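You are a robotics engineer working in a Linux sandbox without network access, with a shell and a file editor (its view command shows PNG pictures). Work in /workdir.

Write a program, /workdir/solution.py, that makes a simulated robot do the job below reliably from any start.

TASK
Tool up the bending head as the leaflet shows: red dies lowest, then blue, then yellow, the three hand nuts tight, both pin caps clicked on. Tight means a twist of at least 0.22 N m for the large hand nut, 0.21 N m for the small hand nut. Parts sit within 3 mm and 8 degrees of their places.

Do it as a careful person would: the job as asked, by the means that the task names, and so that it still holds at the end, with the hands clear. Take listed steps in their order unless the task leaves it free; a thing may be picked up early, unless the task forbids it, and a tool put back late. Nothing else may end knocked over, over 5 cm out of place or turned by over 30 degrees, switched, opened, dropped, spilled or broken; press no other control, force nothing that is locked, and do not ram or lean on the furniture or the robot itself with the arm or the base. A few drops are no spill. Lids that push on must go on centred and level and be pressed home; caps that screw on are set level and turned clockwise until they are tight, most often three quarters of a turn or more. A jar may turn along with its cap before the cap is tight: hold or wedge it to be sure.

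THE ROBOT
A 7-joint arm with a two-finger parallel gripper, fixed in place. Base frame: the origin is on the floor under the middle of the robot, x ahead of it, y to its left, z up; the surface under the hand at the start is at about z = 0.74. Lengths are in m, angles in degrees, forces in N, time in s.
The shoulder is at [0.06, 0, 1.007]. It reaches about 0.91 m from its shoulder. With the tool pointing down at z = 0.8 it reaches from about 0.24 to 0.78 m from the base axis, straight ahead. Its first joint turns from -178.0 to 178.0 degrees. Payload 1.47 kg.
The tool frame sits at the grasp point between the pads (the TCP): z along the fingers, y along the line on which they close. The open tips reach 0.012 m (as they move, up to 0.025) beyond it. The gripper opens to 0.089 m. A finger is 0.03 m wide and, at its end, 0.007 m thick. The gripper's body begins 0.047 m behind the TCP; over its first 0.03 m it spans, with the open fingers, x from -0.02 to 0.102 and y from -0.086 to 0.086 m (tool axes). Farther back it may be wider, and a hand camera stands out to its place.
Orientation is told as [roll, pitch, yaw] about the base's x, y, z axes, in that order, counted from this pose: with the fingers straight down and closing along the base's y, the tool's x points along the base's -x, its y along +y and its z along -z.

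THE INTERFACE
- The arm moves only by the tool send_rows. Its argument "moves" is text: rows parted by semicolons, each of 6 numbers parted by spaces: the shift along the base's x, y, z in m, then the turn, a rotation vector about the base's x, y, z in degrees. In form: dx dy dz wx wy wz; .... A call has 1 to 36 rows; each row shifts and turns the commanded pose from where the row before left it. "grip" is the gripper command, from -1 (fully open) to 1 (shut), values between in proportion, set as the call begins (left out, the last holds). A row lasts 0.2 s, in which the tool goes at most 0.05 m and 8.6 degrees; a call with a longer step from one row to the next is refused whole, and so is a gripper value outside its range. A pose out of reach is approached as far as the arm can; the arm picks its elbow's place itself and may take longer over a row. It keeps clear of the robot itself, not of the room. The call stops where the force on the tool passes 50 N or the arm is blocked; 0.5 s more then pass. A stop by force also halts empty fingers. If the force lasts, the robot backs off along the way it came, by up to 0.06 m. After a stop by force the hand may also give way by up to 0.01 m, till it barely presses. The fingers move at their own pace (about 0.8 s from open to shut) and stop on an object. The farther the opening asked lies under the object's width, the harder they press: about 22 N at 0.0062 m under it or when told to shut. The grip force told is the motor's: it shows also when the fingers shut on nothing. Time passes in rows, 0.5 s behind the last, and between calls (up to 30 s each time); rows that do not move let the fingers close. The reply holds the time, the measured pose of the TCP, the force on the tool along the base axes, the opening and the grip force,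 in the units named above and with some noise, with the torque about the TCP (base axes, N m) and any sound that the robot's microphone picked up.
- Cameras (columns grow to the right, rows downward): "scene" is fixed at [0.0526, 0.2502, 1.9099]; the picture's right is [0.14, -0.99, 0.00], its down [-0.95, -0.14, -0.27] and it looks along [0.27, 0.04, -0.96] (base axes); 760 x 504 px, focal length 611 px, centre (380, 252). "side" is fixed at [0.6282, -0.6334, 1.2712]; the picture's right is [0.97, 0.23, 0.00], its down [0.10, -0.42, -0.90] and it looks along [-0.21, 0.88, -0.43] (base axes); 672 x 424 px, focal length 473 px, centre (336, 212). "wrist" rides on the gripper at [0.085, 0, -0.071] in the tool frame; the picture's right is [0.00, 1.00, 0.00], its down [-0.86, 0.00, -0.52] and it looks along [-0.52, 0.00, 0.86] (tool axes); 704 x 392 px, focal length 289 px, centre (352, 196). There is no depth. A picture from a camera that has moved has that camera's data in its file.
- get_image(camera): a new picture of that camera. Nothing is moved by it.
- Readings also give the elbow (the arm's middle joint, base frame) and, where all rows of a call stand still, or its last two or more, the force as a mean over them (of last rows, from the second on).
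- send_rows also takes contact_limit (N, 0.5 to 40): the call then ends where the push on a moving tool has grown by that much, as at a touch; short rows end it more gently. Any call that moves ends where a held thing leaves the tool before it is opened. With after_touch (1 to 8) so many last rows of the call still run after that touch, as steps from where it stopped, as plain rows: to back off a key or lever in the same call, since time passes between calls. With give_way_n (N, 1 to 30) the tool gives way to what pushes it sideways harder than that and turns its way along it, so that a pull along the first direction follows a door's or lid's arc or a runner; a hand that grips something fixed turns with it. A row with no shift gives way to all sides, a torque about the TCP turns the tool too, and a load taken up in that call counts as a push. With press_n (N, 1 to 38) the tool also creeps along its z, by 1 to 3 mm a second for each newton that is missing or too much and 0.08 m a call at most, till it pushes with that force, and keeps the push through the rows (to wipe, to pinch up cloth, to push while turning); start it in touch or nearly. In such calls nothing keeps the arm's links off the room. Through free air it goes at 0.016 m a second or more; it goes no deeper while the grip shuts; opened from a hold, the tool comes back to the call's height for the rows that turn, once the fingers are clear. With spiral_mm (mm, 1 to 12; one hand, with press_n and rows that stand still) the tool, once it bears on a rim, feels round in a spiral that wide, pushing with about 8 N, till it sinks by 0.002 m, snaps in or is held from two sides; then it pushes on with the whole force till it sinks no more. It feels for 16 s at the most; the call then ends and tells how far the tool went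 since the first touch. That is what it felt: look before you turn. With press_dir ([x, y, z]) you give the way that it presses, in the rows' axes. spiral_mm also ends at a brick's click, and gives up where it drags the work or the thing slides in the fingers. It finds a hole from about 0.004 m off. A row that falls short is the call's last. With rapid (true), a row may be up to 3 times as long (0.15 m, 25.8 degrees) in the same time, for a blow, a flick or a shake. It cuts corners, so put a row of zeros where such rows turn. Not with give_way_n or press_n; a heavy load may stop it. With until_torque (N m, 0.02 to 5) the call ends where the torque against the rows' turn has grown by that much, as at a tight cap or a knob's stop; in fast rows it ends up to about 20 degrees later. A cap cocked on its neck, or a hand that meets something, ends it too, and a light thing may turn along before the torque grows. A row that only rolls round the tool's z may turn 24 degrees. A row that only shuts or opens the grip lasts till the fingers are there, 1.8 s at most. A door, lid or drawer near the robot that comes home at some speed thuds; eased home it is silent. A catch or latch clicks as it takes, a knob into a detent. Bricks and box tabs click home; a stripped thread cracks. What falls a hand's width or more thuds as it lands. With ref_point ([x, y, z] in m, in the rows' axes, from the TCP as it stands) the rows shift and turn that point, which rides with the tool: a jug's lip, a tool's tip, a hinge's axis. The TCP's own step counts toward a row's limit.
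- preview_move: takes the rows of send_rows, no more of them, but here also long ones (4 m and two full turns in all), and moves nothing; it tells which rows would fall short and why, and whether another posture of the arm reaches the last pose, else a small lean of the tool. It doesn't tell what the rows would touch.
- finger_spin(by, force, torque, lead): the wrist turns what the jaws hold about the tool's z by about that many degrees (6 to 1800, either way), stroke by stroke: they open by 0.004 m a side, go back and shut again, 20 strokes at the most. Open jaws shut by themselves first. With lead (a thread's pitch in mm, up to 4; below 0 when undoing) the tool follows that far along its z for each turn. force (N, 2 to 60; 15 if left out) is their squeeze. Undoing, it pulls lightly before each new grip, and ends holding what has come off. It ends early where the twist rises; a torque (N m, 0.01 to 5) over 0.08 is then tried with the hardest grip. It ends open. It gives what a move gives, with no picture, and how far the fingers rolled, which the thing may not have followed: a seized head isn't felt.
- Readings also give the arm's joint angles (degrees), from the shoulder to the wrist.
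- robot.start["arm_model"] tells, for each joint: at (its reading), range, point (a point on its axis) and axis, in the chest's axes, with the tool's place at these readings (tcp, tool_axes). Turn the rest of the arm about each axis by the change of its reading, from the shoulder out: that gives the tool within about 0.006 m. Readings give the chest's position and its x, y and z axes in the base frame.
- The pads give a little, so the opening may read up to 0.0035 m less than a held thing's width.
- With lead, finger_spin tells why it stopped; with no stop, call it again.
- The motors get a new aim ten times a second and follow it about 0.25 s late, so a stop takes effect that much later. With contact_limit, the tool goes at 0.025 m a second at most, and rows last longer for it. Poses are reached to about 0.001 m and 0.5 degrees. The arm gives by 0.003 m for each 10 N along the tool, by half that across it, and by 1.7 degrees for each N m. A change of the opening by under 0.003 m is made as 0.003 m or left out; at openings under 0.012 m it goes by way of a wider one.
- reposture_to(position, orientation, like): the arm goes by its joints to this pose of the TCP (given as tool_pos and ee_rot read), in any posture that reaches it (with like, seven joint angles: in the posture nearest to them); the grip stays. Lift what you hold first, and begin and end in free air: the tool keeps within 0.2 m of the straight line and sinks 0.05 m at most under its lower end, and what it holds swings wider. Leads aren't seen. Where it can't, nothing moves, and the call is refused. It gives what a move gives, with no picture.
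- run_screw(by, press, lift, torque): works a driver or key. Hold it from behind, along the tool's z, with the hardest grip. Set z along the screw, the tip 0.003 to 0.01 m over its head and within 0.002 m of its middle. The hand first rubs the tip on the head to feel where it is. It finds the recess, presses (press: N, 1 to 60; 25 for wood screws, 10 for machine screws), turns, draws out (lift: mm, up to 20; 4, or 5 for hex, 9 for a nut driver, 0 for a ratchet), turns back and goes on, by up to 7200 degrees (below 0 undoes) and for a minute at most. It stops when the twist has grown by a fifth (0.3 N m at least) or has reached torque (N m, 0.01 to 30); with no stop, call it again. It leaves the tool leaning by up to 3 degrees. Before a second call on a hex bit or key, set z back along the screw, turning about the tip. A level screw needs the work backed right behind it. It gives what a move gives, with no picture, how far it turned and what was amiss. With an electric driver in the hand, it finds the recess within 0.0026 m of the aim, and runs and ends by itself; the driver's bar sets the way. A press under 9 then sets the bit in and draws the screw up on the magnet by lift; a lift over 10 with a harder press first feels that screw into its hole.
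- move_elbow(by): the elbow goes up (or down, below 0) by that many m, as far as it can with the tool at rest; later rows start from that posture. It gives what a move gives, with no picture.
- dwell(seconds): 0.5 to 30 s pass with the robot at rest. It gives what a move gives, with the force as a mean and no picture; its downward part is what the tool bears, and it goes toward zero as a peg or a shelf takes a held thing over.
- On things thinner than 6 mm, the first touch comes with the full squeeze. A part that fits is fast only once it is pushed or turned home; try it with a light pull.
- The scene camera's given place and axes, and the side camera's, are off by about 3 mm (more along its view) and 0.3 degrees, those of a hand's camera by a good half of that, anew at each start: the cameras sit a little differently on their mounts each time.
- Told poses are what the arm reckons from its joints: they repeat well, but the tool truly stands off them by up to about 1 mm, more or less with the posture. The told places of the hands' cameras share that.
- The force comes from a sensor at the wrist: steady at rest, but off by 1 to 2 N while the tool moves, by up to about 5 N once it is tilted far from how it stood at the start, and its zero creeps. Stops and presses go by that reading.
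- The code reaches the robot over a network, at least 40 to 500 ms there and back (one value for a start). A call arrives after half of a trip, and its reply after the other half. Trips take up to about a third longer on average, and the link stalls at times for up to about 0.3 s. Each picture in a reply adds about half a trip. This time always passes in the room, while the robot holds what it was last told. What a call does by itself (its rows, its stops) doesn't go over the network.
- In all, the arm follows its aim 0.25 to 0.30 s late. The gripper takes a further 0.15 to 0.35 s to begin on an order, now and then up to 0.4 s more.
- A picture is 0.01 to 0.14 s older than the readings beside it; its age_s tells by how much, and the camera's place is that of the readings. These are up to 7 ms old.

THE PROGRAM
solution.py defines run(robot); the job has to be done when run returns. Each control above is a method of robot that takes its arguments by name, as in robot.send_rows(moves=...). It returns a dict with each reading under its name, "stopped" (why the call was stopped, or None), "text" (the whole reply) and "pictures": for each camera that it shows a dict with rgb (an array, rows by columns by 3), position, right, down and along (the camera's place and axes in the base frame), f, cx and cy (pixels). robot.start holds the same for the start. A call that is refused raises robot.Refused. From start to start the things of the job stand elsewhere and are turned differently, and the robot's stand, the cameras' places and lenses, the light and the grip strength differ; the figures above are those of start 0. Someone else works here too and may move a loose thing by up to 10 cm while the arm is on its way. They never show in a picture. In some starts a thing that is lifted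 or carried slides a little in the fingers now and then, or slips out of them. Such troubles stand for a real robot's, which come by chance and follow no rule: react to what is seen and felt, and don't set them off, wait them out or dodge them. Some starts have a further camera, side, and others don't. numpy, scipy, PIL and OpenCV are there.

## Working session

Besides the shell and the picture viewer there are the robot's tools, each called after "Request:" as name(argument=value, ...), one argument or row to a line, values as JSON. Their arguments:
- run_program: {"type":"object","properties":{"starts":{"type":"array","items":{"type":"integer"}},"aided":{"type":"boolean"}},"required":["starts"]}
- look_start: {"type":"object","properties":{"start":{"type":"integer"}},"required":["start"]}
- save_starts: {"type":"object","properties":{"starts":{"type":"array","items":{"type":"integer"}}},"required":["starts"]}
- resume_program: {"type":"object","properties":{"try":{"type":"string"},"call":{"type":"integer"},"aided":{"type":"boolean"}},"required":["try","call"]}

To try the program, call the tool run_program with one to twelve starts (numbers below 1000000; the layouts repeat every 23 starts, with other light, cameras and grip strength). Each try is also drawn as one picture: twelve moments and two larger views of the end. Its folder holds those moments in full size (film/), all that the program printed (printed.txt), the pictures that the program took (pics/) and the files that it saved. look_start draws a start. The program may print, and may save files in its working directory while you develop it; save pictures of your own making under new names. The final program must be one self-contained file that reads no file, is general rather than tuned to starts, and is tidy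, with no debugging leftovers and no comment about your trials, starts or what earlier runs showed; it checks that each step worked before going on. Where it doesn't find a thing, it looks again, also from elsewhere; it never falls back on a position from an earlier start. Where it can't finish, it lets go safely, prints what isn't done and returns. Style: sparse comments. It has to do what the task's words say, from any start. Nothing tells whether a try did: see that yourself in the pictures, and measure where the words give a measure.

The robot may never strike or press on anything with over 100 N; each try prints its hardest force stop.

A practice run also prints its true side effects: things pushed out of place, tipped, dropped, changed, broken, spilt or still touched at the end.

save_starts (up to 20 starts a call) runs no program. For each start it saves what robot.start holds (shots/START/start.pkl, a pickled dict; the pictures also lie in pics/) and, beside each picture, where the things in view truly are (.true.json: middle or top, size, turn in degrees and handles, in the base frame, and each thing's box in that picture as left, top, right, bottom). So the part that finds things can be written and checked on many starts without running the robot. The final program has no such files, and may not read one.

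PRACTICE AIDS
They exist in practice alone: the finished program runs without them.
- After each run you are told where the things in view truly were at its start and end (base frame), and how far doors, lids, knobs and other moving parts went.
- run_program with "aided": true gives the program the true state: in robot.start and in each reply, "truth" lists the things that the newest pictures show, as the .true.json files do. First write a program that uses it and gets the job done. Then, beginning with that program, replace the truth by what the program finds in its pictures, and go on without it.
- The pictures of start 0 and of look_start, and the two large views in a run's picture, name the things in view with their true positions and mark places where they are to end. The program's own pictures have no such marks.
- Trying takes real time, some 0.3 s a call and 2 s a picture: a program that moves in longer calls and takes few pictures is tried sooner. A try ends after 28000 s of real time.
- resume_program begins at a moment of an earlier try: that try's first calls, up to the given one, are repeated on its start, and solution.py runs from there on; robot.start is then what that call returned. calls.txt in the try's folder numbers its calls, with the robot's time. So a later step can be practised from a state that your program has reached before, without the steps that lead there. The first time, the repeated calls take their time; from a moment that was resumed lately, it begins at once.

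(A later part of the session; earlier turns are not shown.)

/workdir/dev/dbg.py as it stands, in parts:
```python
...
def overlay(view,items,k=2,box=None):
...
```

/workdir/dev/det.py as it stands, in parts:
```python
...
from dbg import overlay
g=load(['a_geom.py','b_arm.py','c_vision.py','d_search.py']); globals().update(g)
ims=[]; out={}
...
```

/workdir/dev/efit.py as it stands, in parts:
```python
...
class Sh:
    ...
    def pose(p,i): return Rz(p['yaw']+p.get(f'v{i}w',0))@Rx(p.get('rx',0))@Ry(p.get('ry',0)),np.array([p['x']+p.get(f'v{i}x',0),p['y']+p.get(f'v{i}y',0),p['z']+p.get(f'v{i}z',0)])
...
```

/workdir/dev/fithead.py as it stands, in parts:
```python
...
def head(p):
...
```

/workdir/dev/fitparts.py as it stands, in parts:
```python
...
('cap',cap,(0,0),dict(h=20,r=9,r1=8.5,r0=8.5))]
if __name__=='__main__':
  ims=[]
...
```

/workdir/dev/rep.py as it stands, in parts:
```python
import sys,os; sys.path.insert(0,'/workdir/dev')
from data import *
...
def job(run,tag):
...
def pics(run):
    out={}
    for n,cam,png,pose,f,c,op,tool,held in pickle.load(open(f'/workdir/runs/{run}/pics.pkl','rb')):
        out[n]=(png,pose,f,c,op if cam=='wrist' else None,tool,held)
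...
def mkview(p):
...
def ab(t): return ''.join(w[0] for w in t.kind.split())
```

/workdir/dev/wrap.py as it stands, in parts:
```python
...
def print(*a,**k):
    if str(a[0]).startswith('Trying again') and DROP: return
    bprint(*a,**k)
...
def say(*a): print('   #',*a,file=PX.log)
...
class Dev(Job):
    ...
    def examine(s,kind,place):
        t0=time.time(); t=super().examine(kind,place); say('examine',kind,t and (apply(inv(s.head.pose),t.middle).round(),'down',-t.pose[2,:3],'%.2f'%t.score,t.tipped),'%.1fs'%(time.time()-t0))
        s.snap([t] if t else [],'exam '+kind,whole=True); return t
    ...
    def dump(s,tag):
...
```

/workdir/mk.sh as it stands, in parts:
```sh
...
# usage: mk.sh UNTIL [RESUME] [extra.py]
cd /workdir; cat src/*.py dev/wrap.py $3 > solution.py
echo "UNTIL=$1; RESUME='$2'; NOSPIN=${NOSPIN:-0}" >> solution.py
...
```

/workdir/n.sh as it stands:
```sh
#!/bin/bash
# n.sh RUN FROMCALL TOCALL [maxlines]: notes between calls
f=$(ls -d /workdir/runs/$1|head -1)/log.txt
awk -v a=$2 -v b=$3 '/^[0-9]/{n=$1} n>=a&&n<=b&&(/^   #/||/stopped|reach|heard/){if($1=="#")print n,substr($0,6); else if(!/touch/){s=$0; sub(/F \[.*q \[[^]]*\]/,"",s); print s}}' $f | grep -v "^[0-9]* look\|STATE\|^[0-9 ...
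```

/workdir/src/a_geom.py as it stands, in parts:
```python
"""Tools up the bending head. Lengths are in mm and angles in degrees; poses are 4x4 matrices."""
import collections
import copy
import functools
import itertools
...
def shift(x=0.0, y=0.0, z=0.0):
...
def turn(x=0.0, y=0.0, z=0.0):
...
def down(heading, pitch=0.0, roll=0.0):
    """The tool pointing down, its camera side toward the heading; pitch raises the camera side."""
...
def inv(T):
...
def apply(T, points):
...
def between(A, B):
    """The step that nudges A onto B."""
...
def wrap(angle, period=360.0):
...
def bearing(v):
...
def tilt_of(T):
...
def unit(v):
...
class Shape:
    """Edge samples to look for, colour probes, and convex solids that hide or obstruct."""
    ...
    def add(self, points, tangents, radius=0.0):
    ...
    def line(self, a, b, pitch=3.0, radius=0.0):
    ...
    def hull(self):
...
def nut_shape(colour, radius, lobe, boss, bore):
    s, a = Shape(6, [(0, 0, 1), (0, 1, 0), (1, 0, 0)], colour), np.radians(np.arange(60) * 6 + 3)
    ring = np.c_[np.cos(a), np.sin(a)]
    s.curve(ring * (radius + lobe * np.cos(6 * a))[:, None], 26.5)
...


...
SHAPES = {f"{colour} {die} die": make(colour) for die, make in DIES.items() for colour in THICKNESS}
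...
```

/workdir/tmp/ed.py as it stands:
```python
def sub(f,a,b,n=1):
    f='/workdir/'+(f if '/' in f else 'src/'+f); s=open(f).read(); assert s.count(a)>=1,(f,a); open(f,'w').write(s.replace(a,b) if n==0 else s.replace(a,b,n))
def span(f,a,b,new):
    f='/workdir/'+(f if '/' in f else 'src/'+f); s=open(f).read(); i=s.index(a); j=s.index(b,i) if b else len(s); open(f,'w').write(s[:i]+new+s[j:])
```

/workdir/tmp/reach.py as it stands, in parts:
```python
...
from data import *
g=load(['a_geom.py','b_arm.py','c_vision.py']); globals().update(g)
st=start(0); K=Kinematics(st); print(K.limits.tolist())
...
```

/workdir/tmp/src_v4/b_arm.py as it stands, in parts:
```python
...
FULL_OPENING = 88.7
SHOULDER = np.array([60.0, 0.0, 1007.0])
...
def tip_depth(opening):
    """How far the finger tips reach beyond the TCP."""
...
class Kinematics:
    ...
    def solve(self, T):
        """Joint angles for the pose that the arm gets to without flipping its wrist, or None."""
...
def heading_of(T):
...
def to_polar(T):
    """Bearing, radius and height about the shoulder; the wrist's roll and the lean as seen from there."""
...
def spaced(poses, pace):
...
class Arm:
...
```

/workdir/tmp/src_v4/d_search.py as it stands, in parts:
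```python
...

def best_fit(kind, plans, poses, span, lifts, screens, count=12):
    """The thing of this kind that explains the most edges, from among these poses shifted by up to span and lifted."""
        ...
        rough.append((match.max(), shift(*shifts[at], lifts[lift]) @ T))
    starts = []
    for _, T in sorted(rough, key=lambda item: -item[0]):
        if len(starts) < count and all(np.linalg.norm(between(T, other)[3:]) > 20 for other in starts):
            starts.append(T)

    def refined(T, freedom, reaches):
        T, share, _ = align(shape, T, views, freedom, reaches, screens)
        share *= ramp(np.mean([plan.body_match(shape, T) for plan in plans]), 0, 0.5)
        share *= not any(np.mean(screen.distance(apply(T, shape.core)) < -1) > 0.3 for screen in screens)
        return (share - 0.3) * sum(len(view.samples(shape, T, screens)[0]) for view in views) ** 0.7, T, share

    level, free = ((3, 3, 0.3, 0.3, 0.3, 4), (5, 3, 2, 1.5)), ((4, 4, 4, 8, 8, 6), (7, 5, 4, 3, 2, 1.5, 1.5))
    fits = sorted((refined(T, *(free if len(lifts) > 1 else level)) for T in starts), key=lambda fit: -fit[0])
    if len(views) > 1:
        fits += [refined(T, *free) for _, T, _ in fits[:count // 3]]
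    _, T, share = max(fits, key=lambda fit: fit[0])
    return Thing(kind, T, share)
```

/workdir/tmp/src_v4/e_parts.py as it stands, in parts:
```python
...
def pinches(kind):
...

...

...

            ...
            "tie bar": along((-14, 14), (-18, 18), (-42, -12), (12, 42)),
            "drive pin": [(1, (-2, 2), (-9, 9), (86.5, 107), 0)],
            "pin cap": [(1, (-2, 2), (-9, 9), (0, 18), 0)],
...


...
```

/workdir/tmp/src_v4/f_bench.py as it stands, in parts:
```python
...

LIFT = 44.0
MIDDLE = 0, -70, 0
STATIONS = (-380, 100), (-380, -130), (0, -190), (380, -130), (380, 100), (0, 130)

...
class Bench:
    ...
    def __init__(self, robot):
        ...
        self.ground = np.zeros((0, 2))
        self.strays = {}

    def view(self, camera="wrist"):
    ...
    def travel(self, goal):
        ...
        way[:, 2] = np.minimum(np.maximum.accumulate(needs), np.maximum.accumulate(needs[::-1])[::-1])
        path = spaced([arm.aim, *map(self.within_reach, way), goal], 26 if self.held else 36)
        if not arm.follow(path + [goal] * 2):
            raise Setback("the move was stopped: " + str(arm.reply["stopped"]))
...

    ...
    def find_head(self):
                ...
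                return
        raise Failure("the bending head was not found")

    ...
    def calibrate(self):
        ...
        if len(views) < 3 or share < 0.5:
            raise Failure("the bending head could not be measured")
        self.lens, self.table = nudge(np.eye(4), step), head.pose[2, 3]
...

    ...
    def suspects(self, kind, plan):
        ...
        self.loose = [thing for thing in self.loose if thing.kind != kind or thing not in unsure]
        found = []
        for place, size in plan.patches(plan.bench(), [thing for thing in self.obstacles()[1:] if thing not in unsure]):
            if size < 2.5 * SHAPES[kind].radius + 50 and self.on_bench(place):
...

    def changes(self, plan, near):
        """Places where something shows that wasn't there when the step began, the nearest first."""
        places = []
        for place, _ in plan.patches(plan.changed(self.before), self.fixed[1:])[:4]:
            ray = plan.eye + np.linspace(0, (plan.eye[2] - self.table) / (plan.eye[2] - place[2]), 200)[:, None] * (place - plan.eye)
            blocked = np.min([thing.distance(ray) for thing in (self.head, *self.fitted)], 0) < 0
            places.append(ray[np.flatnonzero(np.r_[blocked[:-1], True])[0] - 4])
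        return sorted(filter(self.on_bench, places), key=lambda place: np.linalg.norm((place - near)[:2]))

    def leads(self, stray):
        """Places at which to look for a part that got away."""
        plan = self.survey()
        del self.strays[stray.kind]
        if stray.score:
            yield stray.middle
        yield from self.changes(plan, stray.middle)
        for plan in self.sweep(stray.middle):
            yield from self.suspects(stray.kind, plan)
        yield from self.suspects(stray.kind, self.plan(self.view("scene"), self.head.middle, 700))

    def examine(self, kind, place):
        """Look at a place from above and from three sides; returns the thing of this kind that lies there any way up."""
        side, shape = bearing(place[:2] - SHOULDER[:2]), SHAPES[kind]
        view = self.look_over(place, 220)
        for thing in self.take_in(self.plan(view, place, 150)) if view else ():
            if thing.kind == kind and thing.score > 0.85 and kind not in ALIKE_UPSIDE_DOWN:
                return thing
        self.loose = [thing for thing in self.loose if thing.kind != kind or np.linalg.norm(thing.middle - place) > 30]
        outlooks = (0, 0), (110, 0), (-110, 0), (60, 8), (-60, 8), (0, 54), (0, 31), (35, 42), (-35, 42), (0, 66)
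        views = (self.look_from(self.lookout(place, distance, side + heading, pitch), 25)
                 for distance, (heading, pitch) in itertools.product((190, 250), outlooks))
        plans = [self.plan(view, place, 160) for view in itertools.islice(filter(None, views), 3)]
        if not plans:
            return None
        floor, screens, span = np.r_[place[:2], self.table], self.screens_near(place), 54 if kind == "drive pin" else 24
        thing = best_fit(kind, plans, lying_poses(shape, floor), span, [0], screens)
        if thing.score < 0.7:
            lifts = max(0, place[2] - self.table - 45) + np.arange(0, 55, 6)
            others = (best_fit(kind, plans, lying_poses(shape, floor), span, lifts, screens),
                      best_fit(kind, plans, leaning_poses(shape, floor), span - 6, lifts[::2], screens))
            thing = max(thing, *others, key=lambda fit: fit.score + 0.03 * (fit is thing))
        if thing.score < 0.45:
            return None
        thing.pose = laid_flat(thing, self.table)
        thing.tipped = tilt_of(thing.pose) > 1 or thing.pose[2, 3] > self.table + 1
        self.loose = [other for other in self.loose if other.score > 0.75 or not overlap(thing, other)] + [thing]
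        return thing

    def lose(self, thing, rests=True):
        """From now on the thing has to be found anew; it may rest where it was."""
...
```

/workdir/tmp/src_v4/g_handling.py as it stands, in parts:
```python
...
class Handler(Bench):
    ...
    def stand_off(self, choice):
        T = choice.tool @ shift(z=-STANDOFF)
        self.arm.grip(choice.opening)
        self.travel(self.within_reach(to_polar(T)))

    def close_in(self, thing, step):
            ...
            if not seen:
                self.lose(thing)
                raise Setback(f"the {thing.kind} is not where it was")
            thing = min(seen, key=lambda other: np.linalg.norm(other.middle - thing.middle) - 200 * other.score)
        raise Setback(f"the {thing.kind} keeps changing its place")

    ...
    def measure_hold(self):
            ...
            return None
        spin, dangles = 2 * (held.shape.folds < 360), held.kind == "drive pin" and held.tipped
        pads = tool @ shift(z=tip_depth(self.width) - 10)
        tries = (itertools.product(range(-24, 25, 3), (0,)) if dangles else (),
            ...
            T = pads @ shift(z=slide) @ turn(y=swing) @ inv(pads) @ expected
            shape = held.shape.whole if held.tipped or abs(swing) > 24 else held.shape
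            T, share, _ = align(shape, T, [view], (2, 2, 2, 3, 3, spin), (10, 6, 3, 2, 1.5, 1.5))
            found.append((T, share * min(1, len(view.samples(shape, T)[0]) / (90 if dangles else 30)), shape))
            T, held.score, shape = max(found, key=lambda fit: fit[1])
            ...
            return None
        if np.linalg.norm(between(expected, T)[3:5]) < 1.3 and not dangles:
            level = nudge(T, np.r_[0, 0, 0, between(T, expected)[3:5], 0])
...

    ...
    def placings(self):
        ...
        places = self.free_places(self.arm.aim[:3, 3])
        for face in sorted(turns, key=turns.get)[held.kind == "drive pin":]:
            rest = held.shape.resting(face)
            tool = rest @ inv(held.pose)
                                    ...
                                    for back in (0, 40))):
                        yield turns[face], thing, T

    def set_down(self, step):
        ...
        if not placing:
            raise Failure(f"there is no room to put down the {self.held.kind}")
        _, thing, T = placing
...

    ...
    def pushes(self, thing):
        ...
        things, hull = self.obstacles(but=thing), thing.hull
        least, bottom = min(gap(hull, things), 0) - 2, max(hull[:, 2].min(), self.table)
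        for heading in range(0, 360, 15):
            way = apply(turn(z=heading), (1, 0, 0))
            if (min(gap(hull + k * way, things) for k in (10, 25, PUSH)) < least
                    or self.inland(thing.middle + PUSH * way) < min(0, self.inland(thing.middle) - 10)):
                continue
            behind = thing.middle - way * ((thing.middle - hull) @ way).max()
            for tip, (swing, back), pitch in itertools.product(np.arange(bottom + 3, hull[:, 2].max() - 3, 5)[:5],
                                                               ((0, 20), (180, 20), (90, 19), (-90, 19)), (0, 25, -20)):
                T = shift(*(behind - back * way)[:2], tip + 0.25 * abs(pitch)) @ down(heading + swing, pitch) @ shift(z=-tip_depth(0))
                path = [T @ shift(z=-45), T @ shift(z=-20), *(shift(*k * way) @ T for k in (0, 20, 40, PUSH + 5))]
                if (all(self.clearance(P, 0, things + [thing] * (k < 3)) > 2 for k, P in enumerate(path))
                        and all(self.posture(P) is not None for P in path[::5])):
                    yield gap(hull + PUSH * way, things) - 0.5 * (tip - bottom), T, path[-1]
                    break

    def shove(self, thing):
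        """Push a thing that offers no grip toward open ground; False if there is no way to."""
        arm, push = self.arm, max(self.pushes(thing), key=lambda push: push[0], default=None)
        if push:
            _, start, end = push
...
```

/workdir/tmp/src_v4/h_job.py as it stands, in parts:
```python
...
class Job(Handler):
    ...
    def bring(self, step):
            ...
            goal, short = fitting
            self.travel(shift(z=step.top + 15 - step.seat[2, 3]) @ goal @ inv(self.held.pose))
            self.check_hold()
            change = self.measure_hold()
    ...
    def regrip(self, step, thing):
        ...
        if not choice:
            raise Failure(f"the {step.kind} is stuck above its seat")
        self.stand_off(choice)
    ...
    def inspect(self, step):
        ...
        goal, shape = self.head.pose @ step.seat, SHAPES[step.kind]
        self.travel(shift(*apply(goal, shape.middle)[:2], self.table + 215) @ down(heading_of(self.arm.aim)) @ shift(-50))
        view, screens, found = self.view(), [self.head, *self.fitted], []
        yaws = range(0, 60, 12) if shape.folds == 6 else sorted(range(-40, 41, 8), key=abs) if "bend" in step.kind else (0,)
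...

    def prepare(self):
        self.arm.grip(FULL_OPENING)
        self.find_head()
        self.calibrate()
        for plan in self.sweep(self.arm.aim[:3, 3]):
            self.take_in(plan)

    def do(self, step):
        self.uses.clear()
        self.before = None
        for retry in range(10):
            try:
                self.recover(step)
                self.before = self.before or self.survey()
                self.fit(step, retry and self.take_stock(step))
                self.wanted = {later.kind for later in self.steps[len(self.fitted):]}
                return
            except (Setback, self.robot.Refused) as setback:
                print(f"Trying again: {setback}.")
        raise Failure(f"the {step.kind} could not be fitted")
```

View /workdir/tmp/o.png

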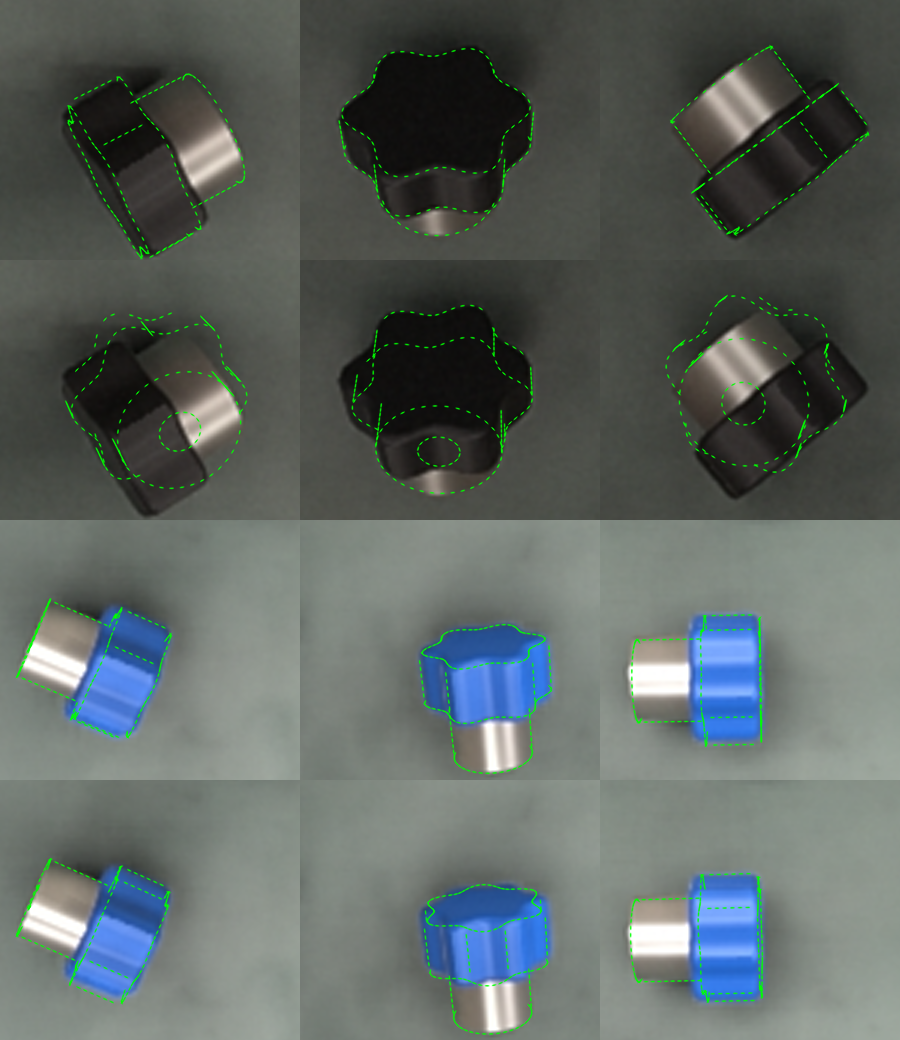

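```bash
cd /workdir && python3 - <<'E'
import sys; sys.path.insert(0,'/workdir/tmp')
from ed import *
sub('a_geom.py','''    s, a = Shape(6, [(0, 0, 1), (0, 1, 0), (1, 0, 0)], colour), np.radians(np.arange(60) * 6 + 3)
''','''    s = Shape(6, [(0, 0, 1), (0, 1, 0), (1, 0, 0), (0, 13, boss - radius - 0.8)], colour)
    a = np.radians(np.arange(60) * 6 + 3)
''')
E
python3 tmp/e2.py | cut -c1-100; ./n.sh 024_start1 135 230 30; echo; ./n.sh 024_start6 595 680 20; echo; ./n.sh 024_start12 140 280 30; ls runs/024_start1/*exam* runs/024_start6/*exam* runs/024_start12/*exam* | xargs -n1 basename | tr '\n' ' '
```

```text
[('head', np.float64(0.8317214700193424)), ('red pressure die', 0.9669421487603306)]
large hand nut 0.6213151927437641 [  60.09 -181.35   18.03] [ 0.02  0.91 -0.41] [np.float64(1.0), np
large hand nut 0.34029227557411273 [  61.54 -180.61   14.46] [ 0.25 -0.08  0.96] [np.float64(1.0), n
[('leaflet', np.float64(0.8812785600469386))]
small hand nut 0.3813559322033898 [220.49 139.38  10.45] [-0.05  0.05  1.  ] [np.float64(1.0), np.fl
small hand nut 0.5458422174840085 [213.53 137.81  12.89] [ 1.   -0.   -0.06] [np.float64(1.0), np.fl
138 seat drive pin None
140 seat yellow bend die [-0.3 0.24 0.68 0 0 0.63] 0.99
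143 changes [[-324, 80, 10]]
151 319.9 move_elbow 1 {'by': 0.2} [-264 51.4 84 ] ['out of reach, approached as far as the arm can: row 1']
152 examine drive pin ([-286, 51, 7]), 'down', [ 1 , -0 , -0.06]), '0.52', True_) 23.6s
158 shove drive pin True from call 152
169 examine drive pin None 41.1s
169 changes [[-323, 79, 10]]
177 410.5 move_elbow 1 {'by': 0.2} [-263.3 50.5 84.2] ['out of reach, approached as far as the arm can: row 1']
178 examine drive pin ([-286, 51, 7]), 'down', [ 1 , -0 , -0.06]), '0.54', True_) 38.9s
184 shove drive pin True from call 178
195 examine drive pin ([-286, 51, 7]), 'down', [ 1 , -0 , -0.06]), '0.46', True_) 28.9s
201 shove drive pin True from call 195
212 examine drive pin None 30.0s
212 changes [[-324, 79, 10]]
220 562.4 move_elbow 1 {'by': 0.2} [-263.8 51.2 84.6] ['out of reach, approached as far as the arm can: row 1']
221 examine drive pin ([-285, 52, 7]), 'down', [ 1 , -0 , -0.06]), '0.50', True_) 29.3s
227 shove drive pin True from call 221

595 changes [[30, -30, 115], [182, -98, 10]]
603 examine blue pressure die ([ 43, -42, 100]), 'down', [-0 , -1 , 0.05]), '0.54', True_) 40.0s
603 shove blue pressure die False from call 603
603 shove blue pressure die False from call 603
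603 SETBACK the blue pressure die cannot be gripped
606 seat blue pressure die None
617 examine blue pressure die ([ 38, -39, 60]), 'down', [-0.19, 0.97, 0.13]), '0.76', True_) 41.8s
617 shove blue pressure die False from call 617
617 shove blue pressure die False from call 617
617 SETBACK the blue pressure die cannot be gripped
620 seat blue pressure die None
631 examine blue pressure die ([ 50, -40, 58]), 'down', [-0.01, 1 , 0.06]), '0.74', True_) 40.8s
631 shove blue pressure die False from call 631
631 shove blue pressure die False from call 631
631 SETBACK the blue pressure die cannot be gripped
634 seat blue pressure die None
645 examine blue pressure die ([ 52, -40, 57]), 'down', [-0 , 1 , 0.05]), '0.72', True_) 42.3s
645 shove blue pressure die False from call 645
645 shove blue pressure die False from call 645
645 SETBACK the blue pressure die cannot be gripped

141 changes [[-126, 99, 10]]
149 examine yellow bend die ([-104, 96, 39]), 'down', [-0.18, -0.87, 0.46]), '0.63', True_) 59.4s
151 grip yellow bend die [-104 96 39] [ 57 620 827 -19 3 -22] cost 108 w 36 skew 0 stops 3.274829931972789 open 48
155 SETBACK the yellow bend die was not gripped
158 seat yellow bend die None
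169 examine yellow bend die ([-84, 92, 34]), 'down', [ 0.45, -0.8 , 0.4 ]), '0.55', True_) 54.2s
171 grip yellow bend die [-84 92 34] [ 58 619 823 5 -26 -21] cost 137 w 36 skew 0 stops 3.274829931972789 open 48
176 SETBACK the yellow bend die was not gripped
179 seat yellow bend die None
190 examine yellow bend die ([-76, 73, 30]), 'down', [-0.96, -0.14, -0.22]), '0.47', True_) 48.1s
190 shove yellow bend die False from call 190
193 grip small hand nut [ -3 104 13] [ 49 613 780 1 -0 -0] cost 0 w 26 skew 0 stops 0 open 33
199 hold small hand nut  ([-3.69, -0.28, 1.87]), [ 0.32, -6.92, -0.53])) 0.64
199 INJECT small hand nut [-112 85 115] call 202
202 SETBACK a held thing left the tool
207 seat yellow bend die None
210 changes [[-147, 129, 10]]
218 examine small hand nut None 21.4s
220 suspects small hand nut [] 2.1s
222 suspects small hand nut [] 2.6s
224 suspects small hand nut [] 2.9s
226 suspects small hand nut [] 1.3s
228 suspects small hand nut [] 2.3s
230 suspects small hand nut [] 1.7s
231 suspects small hand nut [[-43, 200, 13]] 9.4s
239 examine small hand nut ([-48, 198, 13]), 'down', [ 0, -0, 1]), '0.68', True_) 18.8s
239 shove yellow bend die False from call 239
242 grip large hand nut [-42 162 13] [ 52 675 779 10 -0 -0] cost 0 w 37 skew 0 stops 0 open 49
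247 hold large hand nut  ([ 0.39, -0.15, 0.34]), [ 0 , 0 , -0.39])) 0.66
247 INJECT large hand nut [-121 121 85] call 250
0105_exam_yellow_bend_die.jpg 0152_exam_drive_pin.jpg 0169_exam_drive_pin.jpg 0178_exam_drive_pin.jpg 0195_exam_drive_pin.jpg 0212_exam_drive_pin.jpg 0221_exam_drive_pin.jpg 0238_exam_drive_pin.jpg 0255_exam_drive_pin.jpg 0264_exam_drive_pin.jpg 0286_exam_drive_pin.jpg 0303_exam_drive_pin.jpg 0320_exam_drive_pin.jpg 0337_exam_drive_pin.jpg 0371_exam_red_clamp_die.jpg 0397_exam_red_clamp_die.jpg 0421_exam_red_clamp_die.jpg 0440_exam_red_clamp_die.jpg 0496_exam_yellow_clamp_die.jpg 0555_exam_blue_wiper_die.jpg 0645_exam_yellow_pressure_die.jpg 0690_exam_pin_cap.jpg 0745_exam_pin_cap.jpg 0787_exam_pin_cap.jpg 0866_exam_pin_cap.jpg 0976_exam_tie_bar.jpg 1020_exam_large_hand_nut.jpg 1065_exam_large_hand_nut.jpg 0087_exam_blue_bend_die.jpg 0105_exam_blue_bend_die.jpg 0149_exam_yellow_bend_die.jpg 0169_exam_yellow_bend_die.jpg 0190_exam_yellow_bend_die.jpg 0218_exam_small_hand_nut.jpg 0239_exam_small_hand_nut.jpg 0266_exam_large_hand_nut.jpg 0274_exam_large_hand_nut.jpg 0282_exam_large_hand_nut.jpg 0305_exam_large_hand_nut.jpg 0319_exam_yellow_bend_die.jpg 0333_exam_yellow_bend_die.jpg 0381_exam_red_clamp_die.jpg 0399_exam_red_clamp_die.jpg 0438_exam_blue_clamp_die.jpg 0493_exam_red_wiper_die.jpg 0498_exam_red_wiper_die.jpg 0536_exam_blue_wiper_die.jpg 0608_exam_blue_pressure_die.jpg 0711_exam_small_hand_nut.jpg 0719_exam_small_hand_nut.jpg 0742_exam_small_hand_nut.jpg 0765_exam_small_hand_nut.jpg 0788_exam_small_hand_nut.jpg 0811_exam_small_hand_nut.jpg 0835_exam_small_hand_nut.jpg 0059_exam_red_bend_die.jpg 0125_exam_yellow_bend_die.jpg 0174_exam_drive_pin.jpg 0192_exam_drive_pin.jpg 0215_exam_drive_pin.jpg 0334_exam_blue_wiper_die.jpg 0343_exam_blue_wiper_die.jpg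 0361_exam_blue_wiper_die.jpg 0369_exam_blue_wiper_die.jpg 0392_exam_blue_wiper_die.jpg 0416_exam_blue_wiper_die.jpg 0439_exam_blue_wiper_die.jpg 0455_exam_blue_wiper_die.jpg 0499_exam_yellow_wiper_die.jpg 0523_exam_yellow_wiper_die.jpg 0541_exam_yellow_wiper_die.jpg 0603_exam_blue_pressure_die.jpg 0617_exam_blue_pressure_die.jpg 0631_exam_blue_pressure_die.jpg 0645_exam_blue_pressure_die.jpg 0659_exam_blue_pressure_die.jpg 0673_exam_blue_pressure_die.jpg 0687_exam_blue_pressure_die.jpg 0701_exam_blue_pressure_die.jpg 0715_exam_blue_pressure_die.jpg 0745_exam_small_hand_nut.jpg 0768_exam_small_hand_nut.jpg 
```

```bash
cd /workdir && python3 dev/m.py tmp/o.png 2 640 runs/024_start1/0152_exam* runs/024_start1/0221_exam* runs/024_start6/0631_exam* runs/024_start6/0603_exam* runs/024_start12/0149_exam* runs/024_start12/0190_exam*; sed -n '/^15[2-8] /p' runs/024_start1/log.txt | cut -c1-200
```

```text
152 get_image {'camera': 'wrist'}
153 335.2 shove 1 {'grip': 1.0} [-264.3   51.1   83.9] F [-0.2, -0.1, 0.2] M [0.0, -0.04, -0.03] w 0.0 22.9 q [ 50  39  22 100  53  20 -93] 
154 337.6 travel 8  [-207.1  -28.2   95.6] F [-0.2, -0.3, -0.1] M [0.06, -0.04, 0.0] w 0.0 23.0 q [ 72  21  -2 121  32  16 -49] 
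155 341.4 line 15 {'contact_limit': 5.0} [-228.6   -7.2   31.8] F [-0.3, -0.6, -0.3] M [0.11, -0.04, -0.01] w 0.0 22.5 q [ 71  34   2 114  37  11 -53] 
156 344.4 line 11 {'contact_limit': 8.0} [-267.2   31.5   32.3] F [-0.3, -0.6, -0.1] M [0.09, -0.05, -0.02] w 0.0 23.0 q [ 76  41  -3 101  32  16 -45] 
157 346.3 line 5  [-246.9   10.3   95.2] F [-0.6, -0.2, -0.3] M [0.05, -0.08, -0.03] w 0.0 23.2 q [ 77  29  -5 109  29  20 -43] 
158 348.3 shove 1 {'grip': -1.0} [-246.8   10.5   95.4] F [-0.5, -0.2, -0.3] M [0.06, -0.07, -0.02] w 88.9 0.1 q [ 77  29  -5 109  29  20 -43] 
```

View /workdir/tmp/o.png

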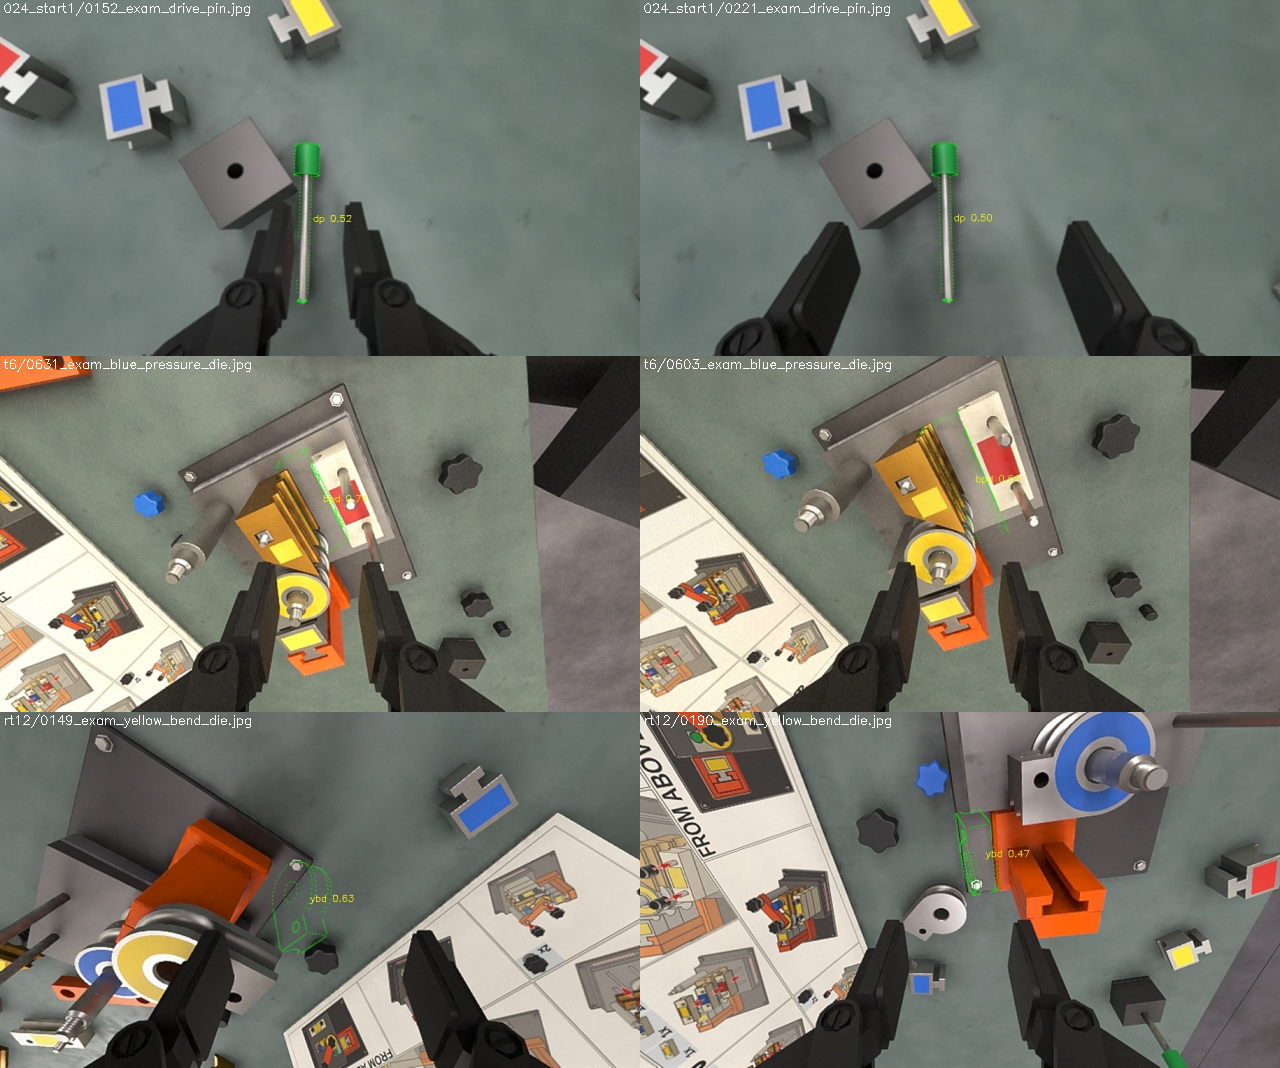

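```bash
cd /workdir && cat > dev/exam.py <<'E'
# exam.py TAG [kinds-substring]: replay every saved examination with the current code
import sys,re,glob,time; sys.path.insert(0,'/workdir/dev')
from rep import *
from multiprocessing import Pool
def cases():
    out=[]
    for d in sorted(glob.glob('/workdir/runs/02[4-9]_start*')):
        run=os.path.basename(d); n=0; tag=None; seen=set()
        if not os.path.exists(d+'/pics.pkl'): continue
        for l in open(d+'/log.txt'):
            if l[0].isdigit(): n=int(l.split()[0])
            elif 'STATE' in l: tag=l.split()[2]
            elif '# examine' in l:
                m=re.match(r"\s+# examine ([a-z ]+?) (None|\(array\(\[(.*?)\]\).*?'(\d\.\d\d)'.*\)) ([\d.]+)s",l)
                if float(m[5])<9: continue
                at=m[3] and tuple(round(float(x)/12) for x in m[3].split(','))
                if (m[1],at) in seen and at: continue
                seen.add((m[1],at)); out.append((run,tag,n,m[1],m[3] and [int(float(x)) for x in m[3].split(',')],m[4]))
    return out
def one(c):
    run,tag,n,kind,at,sc=c; P=pics(run); j=job(run,tag); ns=[k for k in sorted(P) if k<=n][-3:]
    vs=[mkview(P[k]) for k in ns]
    A=np.zeros((3,3)); b=np.zeros(3)
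    for v in vs:
        d=unit(v.pose[:3,:3]@(0,-.08,1)); M=np.eye(3)-np.outer(d,d); A+=M; b+=M@v.pose[:3,3]
    place=np.linalg.solve(A+1e-9*np.eye(3),b); j.strays={}
    j.loose=[t for t in j.loose if t.kind!=kind or np.linalg.norm(t.middle-place)>30]
    t0=time.time(); t=j.identify(kind,place,[j.plan(v,place,160) for v in vs]); s=t.shape.whole; sc2=j.screens_near(place)
    vis=sum(len(v.samples(s,t.pose,sc2)[0]) for v in vs)/sum(len(v.samples(s,t.pose)[0]) for v in vs)
    ims=[]
    for v in vs[:2]:
        im=cv2.copyMakeBorder(overlay(v,[(s,t.pose,sc2)],1.3),99,99,99,99,0); c=np.clip((v.project(place)*1.3).round().astype(int),0,(900,500))+99; ims.append(im[c[1]-80:c[1]+80,c[0]-80:c[0]+80])
    im=np.hstack(ims); cv2.putText(im,'%s %d %s %.2f'%(run[9:],n,ab(t),t.score),(2,12),0,.45,(0,255,255),1)
    return '%s %d %s old %s %s new %.2f %s down %s vis %.2f %.0fs'%(run[1:3]+'/'+run[9:],n,ab(t),sc,at,t.score,apply(inv(j.head.pose),t.middle).round().astype(int).tolist(),(-t.pose[2,:3]).round(1).tolist(),vis,time.time()-t0),im
if __name__=='__main__':
    cs=[c for c in cases() if len(sys.argv)<3 or re.search(sys.argv[2],'%s %d %s'%(c[0],c[2],c[3]))]; print(len(cs))
    with Pool(2) as p: r=p.map(one,cs,1)
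    open('/workdir/tmp/exam_%s.txt'%sys.argv[1],'w').write('\n'.join(x[0] for x in r)+'\n'); pickle.dump(r,open('/workdir/tmp/exam_%s.pkl'%sys.argv[1],'wb'))
E
python3 - <<'E'
import sys; sys.path.insert(0,'/workdir/tmp')
from ed import *
span('d_search.py','''    starts = []
''',None,'''    starts = []
    for _, T in sorted(rough, key=lambda item: -item[0]):
        if len(starts) < count and all(np.linalg.norm(between(T, other)[3:]) > 15 for other in starts):
            starts.append(T)

    def refined(T, freedom, reaches):
        T, share, _ = align(shape, T, views, freedom, reaches, screens)
        shown, in_all = (sum(len(view.samples(shape, T, by)[0]) for view in views) for by in (screens, ()))
        share *= ramp(np.mean([plan.body_match(shape, T) for plan in plans]), 0, 0.5) * ramp(shown / (in_all + 1), 0, 0.6)
        share *= not any(np.mean(screen.distance(apply(T, shape.core)) < -1) > 0.3 for screen in screens)
        return (share - 0.3) * shown ** 0.7, T, share

    level, free = ((3, 3, 0.3, 0.3, 0.3, 4), (5, 3, 2, 1.5)), ((4, 4, 4, 8, 8, 6), (7, 5, 4, 3, 2, 1.5, 1.5))
    fits = sorted((refined(T, *(free if len(lifts) > 1 else level)) for T in starts), key=lambda fit: -fit[0])
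    if len(views) > 1:
        fits += [refined(T, *free) for _, T, _ in fits[:count // 4]]
    _, T, share = max(fits, key=lambda fit: fit[0])
    return Thing(kind, T, share)
''')
sub('d_search.py','screens, count=12)','screens, count=16)')
span('f_bench.py','''    def leads(self, stray):''',None,'''    def leads(self, stray):
        """Lists of places at which to look for a part that got away."""
        plan = self.survey()
        del self.strays[stray.kind]
        changes = self.changes(plan, stray.middle)
        yield [stray.middle, *changes] if stray.score else [*changes, stray.middle]
        for plan in self.sweep(stray.middle):
            yield self.suspects(stray.kind, plan)
        yield self.suspects(stray.kind, self.plan(self.view("scene"), self.head.middle, 700))

    def identify(self, kind, place, plans):
        """The pose that best fits a thing of this kind near the place, be it lying, lodged or leaning."""
        shape, floor, screens = SHAPES[kind], np.r_[place[:2], self.table], self.screens_near(place)
        span, lifts = 54 if kind == "drive pin" else 24, max(0, place[2] - self.table - 45) + np.arange(0, 55, 6)
        thing = best_fit(kind, plans, lying_poses(shape, floor), span, [0], screens)
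        if thing.score < SURE:
            others = (best_fit(kind, plans, lying_poses(shape, floor), span, lifts, screens),
                      best_fit(kind, plans, leaning_poses(shape, floor), span - 6, lifts[::2], screens))
            thing = max(thing, *others, key=lambda fit: fit.score + 0.03 * (fit is thing))
        thing.pose = laid_flat(thing, self.table)
        thing.tipped = tilt_of(thing.pose) > 1 or thing.pose[2, 3] > self.table + 1
        return thing

    def examine(self, kind, place):
        """Look at a place from above and from three sides; returns the best fit for a thing of this kind there."""
        view = self.look_over(place, 220)
        seen = self.take_in(self.plan(view, place, 150)) if view else []
        here = [thing for thing in self.loose if thing.kind == kind and np.linalg.norm((thing.middle - place)[:2]) < 40]
        for thing in seen:
            if thing.kind == kind and thing.score > (0.7 if kind == "drive pin" else 0.85) and kind not in ALIKE_UPSIDE_DOWN:
                return thing
        self.loose = [thing for thing in self.loose if thing not in here]
        side = bearing(place[:2] - SHOULDER[:2])
        outlooks = (0, 0), (110, 0), (-110, 0), (60, 8), (-60, 8), (0, 54), (0, 31), (35, 42), (-35, 42), (0, 66)
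        views = (self.look_from(self.lookout(place, distance, side + heading, pitch), 25)
                 for distance, (heading, pitch) in itertools.product((190, 250), outlooks))
        plans = [self.plan(view, place, 160) for view in itertools.islice(filter(None, views), 3)]
        return self.identify(kind, place, plans) if plans else Thing(kind, shift(*place), 0.0)

    def search(self, stray):
        """The likeliest sighting of a part that got away; one where the hand has already missed it counts for less."""
        def merit(thing):
            return thing.score - 0.07 * sum(np.linalg.norm(thing.middle - place) < 25 for place in self.misses)

        best = Thing(stray.kind, stray.pose, 0.0)
        for places in self.leads(stray):
            for place in places:
                best = max(best, self.examine(stray.kind, place), key=merit)
                if merit(best) > SURE:
                    break
            if merit(best) > 0.48:
                break
        if best.score < 0.4:
            raise Setback(f"the {stray.kind} was not found")
        return best

    def lose(self, thing, rests=True):
        """From now on the thing has to be found anew; it may rest where it was."""
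        self.loose = [other for other in self.loose if other is not thing]
        self.strays[thing.kind] = Thing(thing.kind, thing.pose, float(rests))

    def locate(self, kind):
        """A loose thing of this kind, after finding whatever has got away."""
        if kind not in self.strays and not any(thing.kind == kind for thing in self.loose):
            self.lose(Thing(kind, self.head.pose), False)
        for stray in list(self.strays.values()):
            try:
                thing = self.search(stray)
            except Setback:
                self.lose(stray, False)
                raise
            self.loose = [thing] + [other for other in self.loose
                                    if other.kind != thing.kind and other.score > 0.75 or not overlap(thing, other)]
        found = [thing for thing in self.loose if thing.kind == kind]
        if not found:
            raise Setback(f"the {kind} is not where it was")
        return max(found, key=lambda thing: thing.score + thing.tipped)
''')
sub('f_bench.py','''LIFT = 44.0
''','''LIFT = 44.0
SURE = 0.7
''')
sub('f_bench.py','''        self.strays = {}
''','''        self.strays, self.misses = {}, []
''')
E
cp -r src tmp/src_v4b; (time python3 dev/exam.py a) 2>&1 | tail -5
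```

```text
Still running in the background as job /tmp/bash_jobs.1000/95517e6fe7db (pid 8065).
```

```bash
cd /workdir && python3 - <<'E'
import sys; sys.path.insert(0,'/workdir/tmp')
from ed import *
span('f_bench.py','''    def changes(self, plan, near):''','''    def leads(self''','''    def changes(self, plan, near):
        """Places on the head or the bench where something may show that wasn't there when the step began."""
        places = []
        for place, _ in plan.patches(plan.changed(self.before), self.fixed[1:])[:4]:
            ray = np.linspace(plan.eye, plan.view.on_plane(plan.view.project(place), self.table), 200)
            away = np.min([thing.distance(ray) for thing in (self.head, *self.fitted)], 0)
            grazes, lands = (np.flatnonzero(np.r_[away[:-1] < margin, True])[0] for margin in (22, 0))
            places += [ray[lands - 4]] + [ray[grazes]] * int(lands - grazes > 22)
        return sorted(filter(self.on_bench, places), key=lambda place: np.linalg.norm((place - near)[:2]))

''')
sub('f_bench.py','''        found = []
        for place, size in plan.patches''','''        found = [thing for thing in unsure if thing.kind == kind and thing.score > SURE]
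        for place, size in plan.patches''')
sub('f_bench.py','''        path = spaced([arm.aim, *map(self.within_reach, way), goal], 26 if self.held else 36)
        if not arm.follow(path + [goal] * 2):''','''        path = spaced([arm.aim, *map(self.within_reach, [*way, b])], 26 if self.held else 36)
        if not arm.follow(path + [self.within_reach(b)] * 2):''')
sub('g_handling.py','''        T = choice.tool @ shift(z=-STANDOFF)
        self.arm.grip(choice.opening)
        self.travel(self.within_reach(to_polar(T)))
''','''        self.arm.grip(choice.opening)
        self.travel(choice.tool @ shift(z=-STANDOFF))
''')
sub('g_handling.py','''            self.lose(thing)
            arm.grip(choice.opening)
''','''            self.lose(thing)
            self.misses.append(thing.middle)
            arm.grip(choice.opening)
''')
sub('g_handling.py','''            self.lose(thing)
            raise Setback(f"the {thing.kind} cannot be gripped")''','''            self.lose(thing)
            self.misses.append(thing.middle)
            raise Setback(f"the {thing.kind} cannot be gripped")''')
sub('h_job.py','''        self.uses.clear()
        self.before = None
''','''        self.uses, self.misses, self.before = collections.Counter(), [], None
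''')
# pin measure
sub('g_handling.py','''held.kind == "drive pin" and held.tipped
''','''held.kind == "drive pin"
''')
sub('g_handling.py','''held.shape.whole if held.tipped or abs(swing) > 24''','''held.shape.whole if held.tipped or dangles or abs(swing) > 24''')
sub('g_handling.py','(90 if dangles else 30)','(70 if dangles else 30)')
sub('g_handling.py','''< 1.3 and not dangles:''','''< 1.3:''')
sub('h_job.py','''            self.travel(shift(z=step.top + 15 - step.seat[2, 3]) @ goal @ inv(self.held.pose))
''','''            hover = shift(z=step.top + 15 - step.seat[2, 3]) @ goal @ inv(self.held.pose)
            if step.kind == "drive pin":  # beside the hole, which looks much like the tip
                hover = hover @ shift(y=np.copysign(15, hover[:3, 1] @ self.head.pose[:3, 1]))
            self.travel(hover)
''')
# inspect
sub('h_job.py','''        self.travel(shift(*apply(goal, shape.middle)[:2], self.table + 215) @ down(heading_of(self.arm.aim)) @ shift(-50))
''','''        over, side = shift(*apply(goal, shape.middle)[:2], self.table + 215), bearing(goal[:2, 3] - SHOULDER[:2])
        poses = [over @ down(heading) @ shift(-50) for heading in (heading_of(self.arm.aim), side + 90, side - 90, side)]
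        self.travel(next((T for T in poses if self.posture(T) is not None), poses[-1]))
''')
# placings
sub('g_handling.py','''        for face in sorted(turns, key=turns.get)[held.kind == "drive pin":]:
''','''        aslant = tuple(-(down(0, 50) @ held.pose)[2, :3])
        for face in sorted(turns, key=turns.get)[held.kind == "drive pin":] + [aslant]:
''')
sub('g_handling.py','yield turns[face], thing, T','yield turns.get(face, -1), thing, T')
sub('e_parts.py','''(86.5, 107), 0)],''','''(86.5, 107), 0), (1, (-2, 2), (-4, 4), (40, 70), 60)],''')
# pushes
span('g_handling.py','''        least, bottom = min(gap''','''    def shove(''','''        least, bottom = min(gap(hull, things), 0) - 2, max(hull[:, 2].min(), self.table)
        body = apply(thing.pose, thing.shape.core).mean(0)
        for heading in range(0, 360, 15):
            way = apply(turn(z=heading), (1, 0, 0))
            if (min(gap(hull + k * way, things) for k in (10, 25, PUSH)) < least
                    or self.inland(body + PUSH * way) < min(0, self.inland(body) - 10)):
                continue
            behind = body - way * ((body - hull) @ way).max()
            for tip, (swing, back), pitch in itertools.product(np.arange(bottom + 3, hull[:, 2].max() - 3, 5)[:5],
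                                                               ((0, 20), (180, 20), (90, 19), (-90, 19)), (0, 25, -20)):
                lane = np.r_[behind[:2], tip + 0.25 * abs(pitch)] + np.outer(np.arange(-back, 30), way)
                T = shift(*lane[0]) @ down(heading + swing, pitch) @ shift(z=-tip_depth(0))
                path = [T @ shift(z=-45), T @ shift(z=-20), *(shift(*k * way) @ T for k in (0, 20, 40, PUSH + 5))]
                if (thing.distance(lane + (0, 0, 3)).min() < 0
                        and all(self.clearance(P, 0, things + [thing] * (k < 3)) > 2 for k, P in enumerate(path))
                        and all(self.posture(P) is not None for P in path[::5])):
                    yield gap(hull + PUSH * way, things) - 0.5 * (tip - bottom), T, path[-1]
                    break

''')
E
cat /tmp/bash_jobs.1000/95517e6fe7db/stdout
```

```text
(no output)
```

```bash
cd /workdir; ps aux | grep exam.py | head -5; cat /tmp/bash_jobs.1000/95517e6fe7db/stdout; grep -c "# examine" runs/024_*/log.txt | tr '\n' ' '; nproc; env | grep -i thread
```

```text
agent     8623  0.0  0.0   4320  2652 ?        S    21:42   0:00 grep exam.py
runs/024_start1/log.txt:28 runs/024_start11/log.txt:21 runs/024_start12/log.txt:27 runs/024_start15/log.txt:24 runs/024_start18/log.txt:33 runs/024_start19/log.txt:13 runs/024_start2/log.txt:29 runs/024_start5/log.txt:17 runs/024_start6/log.txt:27 runs/024_start9/log.txt:17 2
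```

```bash
cd /workdir && python3 - <<'E'
import sys; sys.path.insert(0,'/workdir/tmp')
from ed import *
span('h_job.py','''    def prepare(self):''',None,'''    def prepare(self):
        for _ in range(3):
            with self.retrying():
                self.arm.grip(FULL_OPENING)
                self.find_head()
                self.calibrate()
                for plan in self.sweep(self.arm.aim[:3, 3]):
                    self.take_in(plan)
                return
        raise Failure("the bench could not be surveyed")

    def do(self, step):
        self.uses, self.misses, self.before = collections.Counter(), [], None
        for retry in range(10):
            with self.retrying():
                self.recover(step)
                self.before = self.before or self.survey()
                self.fit(step, retry and self.take_stock(step))
                self.wanted = {later.kind for later in self.steps[len(self.fitted):]}
                return
        raise Failure(f"the {step.kind} could not be fitted")

    def stand_down(self):
        """Leave the hand empty and high over the bench."""
        for _ in range(3):
            with self.retrying():
                self.recover(None)
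                break
        with self.retrying():
            if self.held:
                self.arm.feel(shift(z=self.table - self.arm.aim[2, 3]) @ self.arm.aim, 4)
                self.let_go(12)
            self.arm.line(shift(z=max(1, self.table + 290 - self.arm.aim[2, 3])) @ self.arm.aim)

    @contextlib.contextmanager
    def retrying(self):
        try:
            yield
        except (Setback, self.robot.Refused) as setback:
            print(f"Setback: {setback}.")


def run(robot):
    job = Job(robot)
    try:
        job.prepare()
        for step in job.steps:
            job.do(step)
    except Failure as failure:
        print(f"Giving up: {failure}.")
    finally:
        job.stand_down()
        left = [step.kind for step in job.steps[len(job.fitted):]]
        print("Not fitted: " + ", ".join(left) + "." if left else "The bending head is tooled up.")
''')
sub('a_geom.py','import collections\n','import collections\nimport contextlib\n')
sub('f_bench.py','raise Failure("the bending head was not found")','raise Setback("the bending head was not found")')
sub('f_bench.py','raise Failure("the bending head could not be measured")','raise Setback("the bending head could not be measured")')
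sub('g_handling.py','raise Failure(f"there is no room to put down','raise Setback(f"there is no room to put down')
sub('h_job.py','raise Failure(f"the {step.kind} is stuck above','raise Setback(f"the {step.kind} is stuck above')
sub('dev/wrap.py',"startswith('Trying again')","startswith('Setback')")
sub('dev/wrap.py',"say('examine',kind,t and (","say('examine',kind,(")
E
cat /tmp/bash_jobs.1000/95517e6fe7db/stdout
```

```text
(no output)
```

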